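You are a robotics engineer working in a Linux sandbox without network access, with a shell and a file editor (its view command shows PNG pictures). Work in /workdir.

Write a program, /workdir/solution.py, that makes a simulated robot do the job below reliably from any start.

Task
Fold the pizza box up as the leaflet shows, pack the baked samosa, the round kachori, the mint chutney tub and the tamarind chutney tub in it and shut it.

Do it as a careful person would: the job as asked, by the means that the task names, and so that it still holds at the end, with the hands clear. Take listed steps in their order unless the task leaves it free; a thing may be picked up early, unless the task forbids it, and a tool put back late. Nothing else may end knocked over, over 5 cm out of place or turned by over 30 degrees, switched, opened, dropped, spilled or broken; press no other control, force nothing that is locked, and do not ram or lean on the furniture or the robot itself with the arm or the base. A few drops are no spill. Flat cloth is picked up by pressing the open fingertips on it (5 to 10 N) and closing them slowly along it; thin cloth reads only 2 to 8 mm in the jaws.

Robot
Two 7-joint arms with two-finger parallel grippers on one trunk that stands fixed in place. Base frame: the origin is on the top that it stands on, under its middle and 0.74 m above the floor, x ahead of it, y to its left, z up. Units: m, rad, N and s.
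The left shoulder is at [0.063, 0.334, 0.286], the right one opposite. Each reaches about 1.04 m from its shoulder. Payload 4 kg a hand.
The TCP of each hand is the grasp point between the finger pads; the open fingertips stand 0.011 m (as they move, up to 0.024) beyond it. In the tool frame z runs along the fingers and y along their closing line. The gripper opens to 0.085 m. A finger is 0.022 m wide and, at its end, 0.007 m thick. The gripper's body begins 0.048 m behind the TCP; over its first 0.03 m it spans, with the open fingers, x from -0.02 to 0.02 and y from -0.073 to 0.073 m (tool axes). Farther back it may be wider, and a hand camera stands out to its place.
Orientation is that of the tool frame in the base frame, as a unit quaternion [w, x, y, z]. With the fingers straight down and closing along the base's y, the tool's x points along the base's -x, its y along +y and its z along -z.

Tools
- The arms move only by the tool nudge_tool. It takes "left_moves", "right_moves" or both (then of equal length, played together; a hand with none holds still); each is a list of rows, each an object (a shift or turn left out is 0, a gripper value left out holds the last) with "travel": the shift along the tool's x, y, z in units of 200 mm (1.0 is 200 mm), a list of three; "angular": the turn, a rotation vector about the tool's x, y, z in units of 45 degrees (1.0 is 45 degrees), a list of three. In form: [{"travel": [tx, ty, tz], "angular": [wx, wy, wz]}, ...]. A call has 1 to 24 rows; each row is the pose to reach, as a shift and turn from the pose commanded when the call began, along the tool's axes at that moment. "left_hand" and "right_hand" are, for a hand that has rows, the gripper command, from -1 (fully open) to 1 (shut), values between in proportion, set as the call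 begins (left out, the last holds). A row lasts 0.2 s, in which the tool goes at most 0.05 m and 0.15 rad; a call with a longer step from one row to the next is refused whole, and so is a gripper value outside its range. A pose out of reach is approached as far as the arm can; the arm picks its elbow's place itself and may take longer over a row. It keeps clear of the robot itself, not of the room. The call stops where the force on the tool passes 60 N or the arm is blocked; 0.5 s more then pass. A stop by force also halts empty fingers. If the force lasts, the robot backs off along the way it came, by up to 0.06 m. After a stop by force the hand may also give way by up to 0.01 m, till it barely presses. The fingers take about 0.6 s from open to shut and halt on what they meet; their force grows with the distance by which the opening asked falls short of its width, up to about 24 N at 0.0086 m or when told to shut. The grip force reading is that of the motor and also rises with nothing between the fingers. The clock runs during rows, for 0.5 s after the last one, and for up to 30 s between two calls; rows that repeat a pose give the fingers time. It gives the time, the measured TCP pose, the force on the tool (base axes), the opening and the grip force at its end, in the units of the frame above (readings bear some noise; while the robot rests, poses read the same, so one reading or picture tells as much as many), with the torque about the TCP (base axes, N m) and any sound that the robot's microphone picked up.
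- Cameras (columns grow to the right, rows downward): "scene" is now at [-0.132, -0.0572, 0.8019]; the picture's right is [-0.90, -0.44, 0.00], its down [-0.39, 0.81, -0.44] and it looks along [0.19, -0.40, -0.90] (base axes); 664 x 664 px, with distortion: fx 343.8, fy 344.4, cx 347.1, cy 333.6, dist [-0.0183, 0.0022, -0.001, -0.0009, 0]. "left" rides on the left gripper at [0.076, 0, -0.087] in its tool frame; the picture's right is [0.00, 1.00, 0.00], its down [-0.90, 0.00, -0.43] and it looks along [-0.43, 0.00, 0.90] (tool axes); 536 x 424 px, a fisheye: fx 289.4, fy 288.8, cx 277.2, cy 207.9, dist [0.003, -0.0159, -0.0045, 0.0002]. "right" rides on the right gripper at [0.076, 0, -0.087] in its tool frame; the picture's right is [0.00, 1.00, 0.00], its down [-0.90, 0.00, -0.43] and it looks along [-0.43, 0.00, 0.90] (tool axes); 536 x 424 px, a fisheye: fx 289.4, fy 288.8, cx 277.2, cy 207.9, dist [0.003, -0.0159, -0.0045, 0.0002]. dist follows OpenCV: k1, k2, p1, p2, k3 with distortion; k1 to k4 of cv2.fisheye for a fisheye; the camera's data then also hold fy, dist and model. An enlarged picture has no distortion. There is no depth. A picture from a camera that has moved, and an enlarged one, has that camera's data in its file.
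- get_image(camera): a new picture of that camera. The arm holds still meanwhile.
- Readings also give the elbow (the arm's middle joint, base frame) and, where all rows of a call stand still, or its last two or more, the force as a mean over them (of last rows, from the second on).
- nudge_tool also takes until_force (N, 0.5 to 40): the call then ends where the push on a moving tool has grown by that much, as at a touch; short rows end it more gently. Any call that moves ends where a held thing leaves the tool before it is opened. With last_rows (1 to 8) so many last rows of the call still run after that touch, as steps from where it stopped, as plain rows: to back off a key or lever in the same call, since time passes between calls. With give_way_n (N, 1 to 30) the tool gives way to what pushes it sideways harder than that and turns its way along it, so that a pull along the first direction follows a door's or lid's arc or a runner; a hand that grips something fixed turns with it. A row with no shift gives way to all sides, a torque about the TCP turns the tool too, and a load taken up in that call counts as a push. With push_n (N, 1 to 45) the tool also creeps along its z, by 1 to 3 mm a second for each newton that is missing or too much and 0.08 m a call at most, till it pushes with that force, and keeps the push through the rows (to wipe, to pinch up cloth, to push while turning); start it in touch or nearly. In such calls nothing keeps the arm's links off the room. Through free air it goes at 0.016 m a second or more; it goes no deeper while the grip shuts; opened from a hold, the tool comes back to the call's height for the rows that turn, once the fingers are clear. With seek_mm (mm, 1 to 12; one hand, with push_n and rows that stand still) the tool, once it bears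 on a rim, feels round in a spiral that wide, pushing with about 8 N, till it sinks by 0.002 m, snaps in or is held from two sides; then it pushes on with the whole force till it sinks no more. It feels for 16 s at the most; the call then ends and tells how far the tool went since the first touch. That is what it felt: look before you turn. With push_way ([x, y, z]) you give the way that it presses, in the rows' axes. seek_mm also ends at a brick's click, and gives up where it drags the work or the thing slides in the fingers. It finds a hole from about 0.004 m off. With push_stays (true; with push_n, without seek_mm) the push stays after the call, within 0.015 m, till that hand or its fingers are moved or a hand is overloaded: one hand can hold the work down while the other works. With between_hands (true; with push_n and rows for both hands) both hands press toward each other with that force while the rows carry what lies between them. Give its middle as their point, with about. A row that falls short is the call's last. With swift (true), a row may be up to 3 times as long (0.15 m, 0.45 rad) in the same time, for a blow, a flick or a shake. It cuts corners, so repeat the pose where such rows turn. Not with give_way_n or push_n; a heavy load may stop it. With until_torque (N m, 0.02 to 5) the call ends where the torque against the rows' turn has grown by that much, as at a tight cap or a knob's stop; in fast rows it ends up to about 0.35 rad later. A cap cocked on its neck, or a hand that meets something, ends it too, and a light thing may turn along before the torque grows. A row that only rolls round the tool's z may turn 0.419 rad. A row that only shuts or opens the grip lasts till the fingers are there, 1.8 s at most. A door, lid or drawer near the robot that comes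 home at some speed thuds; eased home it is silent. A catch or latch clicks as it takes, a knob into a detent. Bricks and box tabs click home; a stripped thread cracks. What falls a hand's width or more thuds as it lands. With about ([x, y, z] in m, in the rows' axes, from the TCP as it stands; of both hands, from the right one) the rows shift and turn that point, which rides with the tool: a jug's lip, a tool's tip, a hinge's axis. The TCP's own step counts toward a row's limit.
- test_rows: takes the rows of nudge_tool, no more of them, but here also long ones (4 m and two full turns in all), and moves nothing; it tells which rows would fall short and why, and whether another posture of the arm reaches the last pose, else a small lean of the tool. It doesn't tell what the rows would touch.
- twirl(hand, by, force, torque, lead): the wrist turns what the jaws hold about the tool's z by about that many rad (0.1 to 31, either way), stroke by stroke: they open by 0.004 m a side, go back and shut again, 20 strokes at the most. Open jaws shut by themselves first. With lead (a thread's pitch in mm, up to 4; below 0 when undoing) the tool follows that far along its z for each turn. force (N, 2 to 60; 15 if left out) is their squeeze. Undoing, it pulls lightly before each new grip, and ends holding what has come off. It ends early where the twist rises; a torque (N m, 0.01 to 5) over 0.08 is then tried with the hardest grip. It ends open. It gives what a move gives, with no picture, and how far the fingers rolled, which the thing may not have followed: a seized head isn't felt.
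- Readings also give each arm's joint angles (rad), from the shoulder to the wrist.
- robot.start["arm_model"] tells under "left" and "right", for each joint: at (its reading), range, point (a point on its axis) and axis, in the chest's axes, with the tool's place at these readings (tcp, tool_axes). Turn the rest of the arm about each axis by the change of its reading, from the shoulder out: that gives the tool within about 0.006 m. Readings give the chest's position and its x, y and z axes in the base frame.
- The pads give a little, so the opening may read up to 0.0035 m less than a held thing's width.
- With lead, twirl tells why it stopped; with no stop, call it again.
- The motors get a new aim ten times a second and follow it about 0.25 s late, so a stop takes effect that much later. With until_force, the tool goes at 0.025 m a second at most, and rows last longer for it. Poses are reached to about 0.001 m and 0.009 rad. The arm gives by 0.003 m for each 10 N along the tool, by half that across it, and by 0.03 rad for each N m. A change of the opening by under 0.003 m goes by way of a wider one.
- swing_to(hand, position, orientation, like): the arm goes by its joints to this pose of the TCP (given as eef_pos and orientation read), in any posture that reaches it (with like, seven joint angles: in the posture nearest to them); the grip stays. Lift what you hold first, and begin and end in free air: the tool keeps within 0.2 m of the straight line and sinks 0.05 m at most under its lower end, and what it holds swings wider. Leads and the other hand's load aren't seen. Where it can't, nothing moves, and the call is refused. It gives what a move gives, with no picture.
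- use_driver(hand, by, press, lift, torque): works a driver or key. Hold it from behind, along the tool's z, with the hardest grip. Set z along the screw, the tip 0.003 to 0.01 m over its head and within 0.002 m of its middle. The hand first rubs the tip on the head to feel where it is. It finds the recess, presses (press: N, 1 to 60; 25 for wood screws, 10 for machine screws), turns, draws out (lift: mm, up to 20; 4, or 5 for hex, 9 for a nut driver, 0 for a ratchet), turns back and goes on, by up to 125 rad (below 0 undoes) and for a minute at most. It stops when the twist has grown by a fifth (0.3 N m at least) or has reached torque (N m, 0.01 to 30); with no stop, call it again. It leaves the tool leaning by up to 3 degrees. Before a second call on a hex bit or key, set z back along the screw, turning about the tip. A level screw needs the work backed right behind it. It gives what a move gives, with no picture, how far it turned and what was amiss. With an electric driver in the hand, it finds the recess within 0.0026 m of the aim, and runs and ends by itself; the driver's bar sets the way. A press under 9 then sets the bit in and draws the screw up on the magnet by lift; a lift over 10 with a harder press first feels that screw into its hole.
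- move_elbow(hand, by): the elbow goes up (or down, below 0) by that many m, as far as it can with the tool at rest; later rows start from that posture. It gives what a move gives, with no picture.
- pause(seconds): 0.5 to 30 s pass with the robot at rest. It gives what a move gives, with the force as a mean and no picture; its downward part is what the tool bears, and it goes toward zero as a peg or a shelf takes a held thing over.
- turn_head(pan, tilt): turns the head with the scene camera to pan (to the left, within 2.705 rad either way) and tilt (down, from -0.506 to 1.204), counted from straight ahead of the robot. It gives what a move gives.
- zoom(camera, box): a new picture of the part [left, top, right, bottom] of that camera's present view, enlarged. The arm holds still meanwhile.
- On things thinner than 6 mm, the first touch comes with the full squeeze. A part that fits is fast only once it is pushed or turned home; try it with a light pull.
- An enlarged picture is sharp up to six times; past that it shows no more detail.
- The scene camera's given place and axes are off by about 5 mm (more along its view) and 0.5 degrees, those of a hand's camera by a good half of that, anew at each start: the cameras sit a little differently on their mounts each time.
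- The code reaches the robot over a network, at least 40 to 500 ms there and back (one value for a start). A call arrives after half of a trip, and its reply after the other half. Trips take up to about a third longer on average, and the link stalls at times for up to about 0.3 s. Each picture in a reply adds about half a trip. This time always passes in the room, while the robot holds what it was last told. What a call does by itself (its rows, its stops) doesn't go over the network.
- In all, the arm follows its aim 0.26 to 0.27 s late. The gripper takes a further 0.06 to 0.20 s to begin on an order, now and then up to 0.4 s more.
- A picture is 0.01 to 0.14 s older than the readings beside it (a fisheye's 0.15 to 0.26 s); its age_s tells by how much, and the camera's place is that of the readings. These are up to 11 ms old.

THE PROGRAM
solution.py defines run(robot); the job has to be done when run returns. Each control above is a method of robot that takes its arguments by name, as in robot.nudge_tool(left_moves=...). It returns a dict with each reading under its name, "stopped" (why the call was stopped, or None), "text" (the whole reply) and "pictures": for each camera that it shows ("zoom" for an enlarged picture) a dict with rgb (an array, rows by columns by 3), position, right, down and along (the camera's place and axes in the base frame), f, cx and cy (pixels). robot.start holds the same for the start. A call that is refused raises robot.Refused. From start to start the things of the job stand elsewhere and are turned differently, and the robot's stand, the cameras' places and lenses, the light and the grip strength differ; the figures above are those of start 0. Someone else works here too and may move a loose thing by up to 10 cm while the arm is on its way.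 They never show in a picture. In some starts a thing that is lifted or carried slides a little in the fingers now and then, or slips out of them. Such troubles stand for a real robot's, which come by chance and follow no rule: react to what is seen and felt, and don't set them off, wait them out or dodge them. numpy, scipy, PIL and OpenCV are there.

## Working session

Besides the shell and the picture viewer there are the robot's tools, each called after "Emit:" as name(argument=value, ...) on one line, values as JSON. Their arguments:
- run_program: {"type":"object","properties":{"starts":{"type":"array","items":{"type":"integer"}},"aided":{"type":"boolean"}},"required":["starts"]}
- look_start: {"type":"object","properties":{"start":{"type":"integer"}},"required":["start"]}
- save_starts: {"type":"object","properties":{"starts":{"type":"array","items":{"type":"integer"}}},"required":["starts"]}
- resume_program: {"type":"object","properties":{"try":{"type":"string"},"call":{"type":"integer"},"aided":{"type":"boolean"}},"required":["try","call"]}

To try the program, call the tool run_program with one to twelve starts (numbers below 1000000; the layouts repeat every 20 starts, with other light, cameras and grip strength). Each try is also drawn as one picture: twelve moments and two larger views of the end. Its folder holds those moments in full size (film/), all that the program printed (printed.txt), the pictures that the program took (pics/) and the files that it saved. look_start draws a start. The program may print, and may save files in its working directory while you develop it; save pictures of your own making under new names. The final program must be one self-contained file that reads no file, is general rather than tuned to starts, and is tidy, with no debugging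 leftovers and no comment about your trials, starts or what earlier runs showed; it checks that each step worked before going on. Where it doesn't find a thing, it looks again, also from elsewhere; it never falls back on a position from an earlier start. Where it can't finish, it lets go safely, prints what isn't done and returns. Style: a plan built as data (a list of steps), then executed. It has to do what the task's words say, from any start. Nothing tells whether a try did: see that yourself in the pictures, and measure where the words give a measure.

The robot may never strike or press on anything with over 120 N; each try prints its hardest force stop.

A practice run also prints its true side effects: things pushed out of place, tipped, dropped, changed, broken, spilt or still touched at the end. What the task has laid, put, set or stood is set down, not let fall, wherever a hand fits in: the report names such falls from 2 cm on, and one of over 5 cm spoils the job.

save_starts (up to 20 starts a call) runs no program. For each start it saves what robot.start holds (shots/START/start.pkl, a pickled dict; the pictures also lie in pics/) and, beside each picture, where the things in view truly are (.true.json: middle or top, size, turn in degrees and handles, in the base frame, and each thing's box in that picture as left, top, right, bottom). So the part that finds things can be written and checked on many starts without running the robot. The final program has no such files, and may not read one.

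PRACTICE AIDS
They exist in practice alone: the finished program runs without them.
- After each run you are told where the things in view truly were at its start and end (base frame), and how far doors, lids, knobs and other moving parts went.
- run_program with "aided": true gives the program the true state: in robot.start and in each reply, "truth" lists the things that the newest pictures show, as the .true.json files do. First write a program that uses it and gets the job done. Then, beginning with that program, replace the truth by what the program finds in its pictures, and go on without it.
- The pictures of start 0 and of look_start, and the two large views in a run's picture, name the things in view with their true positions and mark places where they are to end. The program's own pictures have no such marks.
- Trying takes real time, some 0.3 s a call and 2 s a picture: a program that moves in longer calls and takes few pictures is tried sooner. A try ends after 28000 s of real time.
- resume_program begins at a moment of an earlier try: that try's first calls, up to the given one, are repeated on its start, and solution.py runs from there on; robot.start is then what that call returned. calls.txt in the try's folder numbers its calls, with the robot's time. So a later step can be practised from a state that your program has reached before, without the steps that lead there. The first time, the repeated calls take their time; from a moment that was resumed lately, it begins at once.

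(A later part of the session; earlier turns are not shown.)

```bash
cd /workdir; ls; ls dev dev/src; wc -l dev/src/*.py dev/*.py
```

```text
__pycache__
dev
my
pics
runs
shots
solution.py
start0
dev:
aid.py
cam.py
cma.py
e1.py
e2.py
e3.py
e4.py
e5.py
e6.py
e7.py
e8.py
e9.py
fake.py
kin0.py
mont.py
ov.py
sim.py
src
t1.py
t2.py
t3.py
t4.py
t5.py
t6.py
t7.py
t8.py
t9.py
truescene.py
x.sh
xlib.py

dev/src:
00_head.py
10_arm.py
20_box.py
50_plan.py
60_job.py
  110 dev/src/00_head.py
  181 dev/src/10_arm.py
   69 dev/src/20_box.py
  119 dev/src/50_plan.py
  379 dev/src/60_job.py
   85 dev/aid.py
   15 dev/cam.py
   15 dev/cma.py
   13 dev/e1.py
   20 dev/e2.py
   28 dev/e3.py
   21 dev/e4.py
   13 dev/e5.py
   15 dev/e6.py
   26 dev/e7.py
   20 dev/e8.py
   45 dev/e9.py
   52 dev/fake.py
   26 dev/kin0.py
   11 dev/mont.py
   20 dev/ov.py
  148 dev/sim.py
   12 dev/t1.py
   24 dev/t2.py
    9 dev/t3.py
   15 dev/t4.py
    4 dev/t5.py
   11 dev/t6.py
   22 dev/t7.py
   23 dev/t8.py
   10 dev/t9.py
   13 dev/truescene.py
   69 dev/xlib.py
 1643 total
```

```bash
cd /workdir; cat dev/src/00_head.py dev/src/10_arm.py dev/src/20_box.py
```

```text
"""Fold a flat pizza box as its leaflet shows, pack four snacks in it and shut it.

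Lengths are in metres, forces in newtons, and angles in degrees unless a name says otherwise.
"""
import itertools
from collections import namedtuple

import cv2
import numpy as np
from numpy.linalg import inv, norm
from scipy import ndimage
from scipy.optimize import least_squares
from scipy.spatial import cKDTree
from scipy.spatial.transform import Rotation

HANDS = ("left", "right")
OTHER = {"left": "right", "right": "left"}


class Failed(Exception):
    """A step could not be done."""


# ---------------------------------------------------------------- poses

def frame(rotation=np.eye(3), origin=(0, 0, 0)):
    pose = np.eye(4)
    pose[:3, :3], pose[:3, 3] = rotation, origin
    return pose


def shift(x=0.0, y=0.0, z=0.0):
    return frame(origin=(x, y, z))


def sin(angle):
    return np.sin(np.radians(angle))


def cos(angle):
    return np.cos(np.radians(angle))


def rx(a):
    return frame([[1, 0, 0], [0, cos(a), -sin(a)], [0, sin(a), cos(a)]])


def ry(a):
    return frame([[cos(a), 0, sin(a)], [0, 1, 0], [-sin(a), 0, cos(a)]])


def rz(a):
    return frame([[cos(a), -sin(a), 0], [sin(a), cos(a), 0], [0, 0, 1]])


def turn_of(vector):
    return Rotation.from_rotvec(vector).as_matrix()


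def vector_of(rotation):
    return Rotation.from_matrix(rotation).as_rotvec()


def place(pose, points):
    return np.asarray(points, float) @ pose[:3, :3].T + pose[:3, 3]


def heading(pose):
    return np.degrees(np.arctan2(pose[1, 0], pose[0, 0]))


def wrap(angle):
    return (angle + 180) % 360 - 180


def unit(vectors):
    return vectors / np.maximum(norm(vectors, axis=-1, keepdims=True), 1e-9)


DOWN = frame(np.diag([-1.0, 1.0, -1.0]))


def lean_and_yaw(pose):
    """Split a tool's orientation into its lean off the vertical (a rotation vector) and its yaw."""
    along = pose[:3, 2]
    lean = unit(np.cross([0, 0, -1.0], along)) * np.arccos(np.clip(-along[2], -1, 1))
    return lean, heading(turn_of(-lean) @ pose[:3, :3] @ DOWN[:3, :3])


def line(start, goal, stride=0.046, turns=0):
    """Poses from start (left out) to goal, a row apart; turns adds whole turns of yaw."""
    (lean0, yaw0), (lean1, yaw1) = lean_and_yaw(start), lean_and_yaw(goal)
    spin = wrap(yaw1 - yaw0) + 360 * turns
    travel = goal[:3, 3] - start[:3, 3]
    count = int(np.ceil(max(norm(travel) / stride, (norm(lean1 - lean0) + abs(np.radians(spin))) / 0.14, 0.5)))
    return [frame(turn_of(lean0 + s * (lean1 - lean0)), start[:3, 3] + s * travel) @ rz(yaw0 + s * spin) @ DOWN
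            for s in np.arange(1, count + 1) / count]


def through(start, poses, stride=0.046):
    rows = [start]
    for pose in poses:
        rows += line(rows[-1], pose, stride)
    return rows[1:]


def raised(pose, by):
    return shift(z=by) @ pose


# ---------------------------------------------------------------- the arms

OPEN = 0.085                     # widest opening of the jaws
PAD_HALF, PAD_THICK = 0.011, 0.0075
STIFFNESS = 1900.0               # N/m with which a fingertip resists being pushed off its aim
TRUNK = np.array([(-0.03 - 0.07 * z, 0, z, 0.055) for z in np.arange(0.03, 0.9, 0.05)])


def tip_length(width):
    """How far the fingertips stand beyond the TCP at this opening."""
    return np.sqrt(0.059 ** 2 - (width / 2 - 0.005) ** 2) - 0.0348


def hand_balls(width):
    """The hand as balls (x, y, z, radius) in the tool frame. The first four are the pads."""
    tip, half = tip_length(width), width / 2
    pairs = [(0, half + 0.004, tip - 0.011, 0.010), (0, half + 0.007, tip - 0.028, 0.012),
             (0, half + 0.008, tip - 0.050, 0.017), (0, half + 0.026, tip - 0.052, 0.015),
             (0, 0.045 + half / 2.6, tip - 0.076, 0.016), (0, 0.020, -0.068, 0.023),
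             (0, 0.050, -0.085, 0.018), (0.045, 0.025, -0.165, 0.030)]
    singles = [(0, 0, -0.100, 0.040), (0.076, 0, -0.095, 0.021), (0.050, 0, -0.115, 0.020),
               (0, 0, -0.135, 0.041), (0, 0, -0.175, 0.043), (0, 0, -0.22, 0.045), (0, 0, -0.265, 0.050)]
    return np.array([(x, s * y, z, r) for x, y, z, r in pairs for s in (1, -1)] + singles)


def gaps(balls, others):
    """Least gap between every set of balls (n, a, 4) and every other one (m, b, 4), as (n, m)."""
    a, b = balls.reshape(-1, 4).astype(np.float32), others.reshape(-1, 4).astype(np.float32)
    square = (a[:, :3] ** 2).sum(1)[:, None] + (b[:, :3] ** 2).sum(1) - 2 * a[:, :3] @ b[:, :3].T
    gap = np.sqrt(np.maximum(square, 0)) - a[:, 3:] - b[:, 3]
    return gap.reshape(len(balls), -1, len(b)).min(1).reshape(len(balls), len(others), -1).min(2)


class Arm:
    """Kinematics and bulk of one arm. All methods work on whole arrays of postures or poses."""

    def __init__(self, model, chest):
        self.at, self.limits = np.array(model["at"]), np.array(model["range"])
        self.points = place(chest, model["point"])
        self.axes = unit(np.array(model["axis"]) @ chest[:3, :3].T)
        self.tool = chest @ frame(np.array(model["tool_axes"]).T, model["tcp"])
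        self.shoulder = np.r_[self.points[0, :2], self.points[1, 2]]
        self.upper, self.fore = norm(self.points[3] - self.points[1]), norm(self.points[5] - self.points[3])
        self.hand = norm(self.tool[:3, 3] - self.points[5])
        self.stub = np.array([np.r_[self.shoulder - (0, 0, drop), radius]
                              for drop, radius in [(0, 0.062)] + [(drop, 0.052) for drop in np.arange(0.05, 0.3, 0.04)]])

    def forward(self, joints):
        """Tool poses, joint points and joint axes for postures (n, 7)."""
        pose = np.tile(np.eye(4), (len(joints), 1, 1))
        points, axes = np.empty((2, len(joints), 7, 3))
        for i, (point, axis) in enumerate(zip(self.points, self.axes)):
            points[:, i], axes[:, i] = pose[:, :3, :3] @ point + pose[:, :3, 3], pose[:, :3, :3] @ axis
            cross, angle = np.cross(np.eye(3), axis), (joints[:, i] - self.at[i])[:, None, None]
            step = np.tile(np.eye(4), (len(joints), 1, 1))
            step[:, :3, :3] += np.sin(angle) * cross + (1 - np.cos(angle)) * cross @ cross
            step[:, :3, 3] = point - step[:, :3, :3] @ point
            pose = pose @ step
        return pose @ self.tool, points, axes

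    def follow(self, joints, paths):
        """Predict the least joint motion along paths (n, k, 4, 4): postures, elbows and the misses."""
        joints = np.tile(joints, (len(paths), 1))
        postures, elbows, misses = [], [], []
        for goal in paths.swapaxes(0, 1):
            for last in (False, False, False, True):
                pose, points, axes = self.forward(joints)
                error = np.c_[goal[:, :3, 3] - pose[:, :3, 3],
                              np.cross(pose[:, :3, :3], goal[:, :3, :3], axis=1).sum(2) / 2]
                if not last:
                    columns = np.concatenate([np.cross(axes, pose[:, None, :3, 3] - points), axes], 2)
                    gain = np.linalg.solve(columns.swapaxes(1, 2) @ columns + 1e-4 * np.eye(6), error[..., None])
                    joints = np.clip(joints + np.clip((columns @ gain)[..., 0], -0.25, 0.25), *self.limits.T)
            postures.append(joints)
            elbows.append(points[:, 3])
            misses.append(norm(error * (1, 1, 1, 0.2, 0.2, 0.2), axis=1))
        return np.stack(postures, 1), np.stack(elbows, 1), np.stack(misses, 1)

    def elbow_up(self, poses):
        """The highest elbow for each tool pose, and how much reach is to spare there."""
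        reach = poses[..., :3, 3] - self.hand * poses[..., :3, 2] - self.shoulder
        length, along = norm(reach, axis=-1, keepdims=True), unit(reach)
        foot = np.clip((length ** 2 + self.upper ** 2 - self.fore ** 2) / (2 * length), -self.upper, self.upper)
        elbow = foot * along + np.sqrt(self.upper ** 2 - foot ** 2) * unit((0, 0, 1) - along * along[..., 2:])
        nearest = np.sqrt(self.upper ** 2 + self.fore ** 2 + 2 * self.upper * self.fore * np.cos(self.limits[3, 1]))
        bend = np.arccos(np.clip((unit(reach - elbow) * poses[..., :3, 2]).sum(-1), -1, 1))
        spare = np.minimum.reduce([length[..., 0] - nearest, self.upper + self.fore - 0.01 - length[..., 0],
                                   0.1 * (self.limits[5, 1] - bend), norm(reach[..., :2], axis=-1) - 0.15])
        return self.shoulder + elbow, spare

    def balls(self, poses, elbows, width):
        """The hand, forearm and upper arm as balls (..., b, 4)."""
        hand = hand_balls(width)
        wrists = poses[..., :3, 3] - self.hand * poses[..., :3, 2]
        centres = [hand[:, :3] @ poses[..., :3, :3].swapaxes(-1, -2) + poses[..., None, :3, 3]]
        for start, end, count in ((wrists, elbows, 6), (elbows, self.shoulder, 7)):
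            centres.append(start[..., None, :] + (np.arange(count) / count)[:, None] * (end - start)[..., None, :])
        centres = np.concatenate(centres, -2)
        radii = np.r_[hand[:, 3], 0.055, 0.048, 0.045, 0.045, 0.048, 0.055, 0.062, 0.055, [0.05] * 5]
        return np.concatenate([centres, np.broadcast_to(radii[:, None], centres.shape[:-1] + (1,))], -1)


class Rig:
    """The robot behind poses in the base frame. It keeps track of where each hand was told to be."""

    def __init__(self, robot):
        self.robot, self.reading = robot, robot.start
        chest = frame(np.array(robot.start["chest axes"]).T, robot.start["chest position"])
        self.arms = {hand: Arm(robot.start["arm_model"][hand], chest) for hand in HANDS}
        self.aim = {hand: self.pose(hand) for hand in HANDS}
        self.width = {hand: OPEN for hand in HANDS}
        self.heard, self.laden = "", False

    def pose(self, hand):
        w, x, y, z = self.reading[hand + "_orientation"]
        return frame(Rotation.from_quat([x, y, z, w]).as_matrix(), self.reading[hand + "_eef_pos"])

    def force(self, hand):
        return np.array(self.reading[hand + "_ft_force"])

    def opening(self, hand):
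        return self.reading[hand + "_grip_width"]

    def joints(self, hand):
        return np.array(self.reading[hand + "_joint angles"])

    def balls(self, hand):
        elbow = self.arms[hand].forward(self.joints(hand)[None])[1][0, 3]
        return self.arms[hand].balls(self.pose(hand), elbow, self.width[hand])

    def call(self, tool, **arguments):
        self.reading = getattr(self.robot, tool)(**arguments)
        self.heard += "".join(text for text in self.reading["text"].splitlines() if "click" in text)
        return self.reading["stopped"]

    def move(self, hand, poses, width=None, stride=0.046, **options):
        """Go through the poses; returns why the hand stopped early, or None."""
        rows = through(self.aim[hand], poses, stride)
        if width is not None:
            self.width[hand] = width
            options[hand + "_hand"] = float(np.clip(1 - 2 * width / OPEN, -1, 1))
        for part in np.array_split(np.array(rows), (len(rows) + 23) // 24):
            steps = inv(self.aim[hand]) @ part
            options[hand + "_moves"] = [
                dict(travel=(step[:3, 3] / 0.2).tolist(), angular=(vector_of(step[:3, :3]) / (np.pi / 4)).tolist())
                for step in steps]
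            stopped = self.call("nudge_tool", **options)
            options.pop(hand + "_hand", None)
            here = self.pose(hand)
            if stopped and "row's line" in stopped:
                fine = np.array(through(self.aim[hand], part, 0.0002))
                self.aim[hand] = fine[np.argmin(norm(fine[:, :3, 3] - here[:3, 3], axis=1))]
            elif stopped or "out of reach" in self.reading["text"]:
                self.aim[hand] = here
                stopped = stopped or "out of reach"
            else:
                self.aim[hand] = part[-1]
            if stopped:
                return stopped
        return None

    def go(self, hand, poses, width=None, stride=0.046):
        """A move that has to arrive. Card that springs out of the jaws on the way is no reason to stop."""
        stopped = self.move(hand, poses, width, stride)
        if stopped and "left the tool" in stopped and not self.laden:
            stopped = self.move(hand, poses[-1:], width, stride)
        if stopped:
            raise Failed(f"the {hand} hand did not arrive: {stopped}")

    def touch(self, hand, goal, force):
        """Feel towards the goal; tells whether something was met. The aim runs ahead of the hand."""
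        ahead = shift(*0.008 * unit(goal[:3, 3] - self.aim[hand][:3, 3])) @ goal
        stopped = self.move(hand, [ahead], stride=0.0035, until_force=force)
        if stopped and "as was asked" not in stopped:
            raise Failed(f"the {hand} hand did not arrive: {stopped}")
        return bool(stopped)

    def picture(self, camera):
        return self.robot.get_image(camera=camera)["pictures"][camera]




# ---------------------------------------------------------------- the box
# The box's frame lies on the counter under the floor's middle, with y towards the lid. A panel's
# frame lies in the middle of its crease, with x out to its free edge and z out of its inner face.

CARD = 0.003
Panel = namedtuple("Panel", "parent crease outline")


def mirrored(*corners):
    return np.array(list(corners) + [(x, -y) for x, y in reversed(corners)])


def make_panels():
    ear = np.array([(0, -0.023), (0.058, -0.023), (0.058, 0.012), (0.042, 0.023), (0, 0.023)])
    wing = np.array([(0, -0.084), (0.0424, -0.068), (0.0424, 0.037), (0.036, 0.053), (0.026, 0.067), (0, 0.085)])
    panels = {
        "floor": Panel(None, shift(z=CARD / 2), mirrored((-0.0915, 0.0965), (0.0915, 0.0965))),
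        "front wall": Panel("floor", shift(y=-0.0965) @ rz(-90), mirrored((0, 0.0915), (0.051, 0.0915))),
        "wall top": Panel("front wall", shift(0.051), mirrored((0, 0.088), (0.0067, 0.088))),
        "inner wall": Panel("wall top", shift(0.0067), mirrored((0, 0.088), (0.0485, 0.0855))),
        "back wall": Panel("floor", shift(y=0.0965) @ rz(90), mirrored((0, 0.0915), (0.0512, 0.0915))),
        "lid": Panel("back wall", shift(0.0512), mirrored((0, 0.087), (0.1826, 0.087))),
        "flap": Panel("lid", shift(0.1826), mirrored((0, 0.0826), (0.043, 0.0706))),
    }
    for name, s in (("right", 1), ("left", -1)):
        side = name + " side"
        panels[side] = Panel("floor", shift(s * 0.0915) @ rz(90 - s * 90), mirrored((0, 0.0935), (0.050, 0.0935)))
        for end, e in (("front", -s), ("back", s)):
            panels[f"{name} {end} ear"] = Panel(side, shift(0.025, e * 0.0935) @ rz(e * 90), ear * (1, -e))
        panels[name + " wing"] = Panel("lid", shift(0.0913, -s * 0.087) @ rz(-s * 90), wing * (1, -s))
    return panels


PANELS = make_panels()


def length_of(name):
    return PANELS[name].outline[:, 0].max()


class Box:
    """Where the box lies and how far each panel is folded."""

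    def __init__(self, pose, angles=()):
        self.pose, self.angles = pose, {**dict.fromkeys(PANELS, 0.0), **dict(angles)}

    def folded(self, angles):
        return Box(self.pose, {**self.angles, **angles})

    def panels(self):
        poses = {None: self.pose}
        for name, panel in PANELS.items():
            poses[name] = poses[panel.parent] @ panel.crease @ ry(-self.angles[name])
        return {name: poses[name] for name in PANELS}

    def crease(self, name):
        """The panel's frame as it would be if it were not folded."""
        return self.panels()[name] @ ry(self.angles[name])

    def distance(self, points, skip=()):
        nearest = np.full(points.shape[:-1], np.inf)
        for name, pose in self.panels().items():
            if name not in skip:
                local, outline = place(inv(pose), points), PANELS[name].outline
                beyond = local[..., :2] - np.clip(local[..., :2], outline.min(0), outline.max(0))
                nearest = np.minimum(nearest, np.sqrt((beyond ** 2).sum(-1) + local[..., 2] ** 2) - CARD / 2)
        return nearest
```

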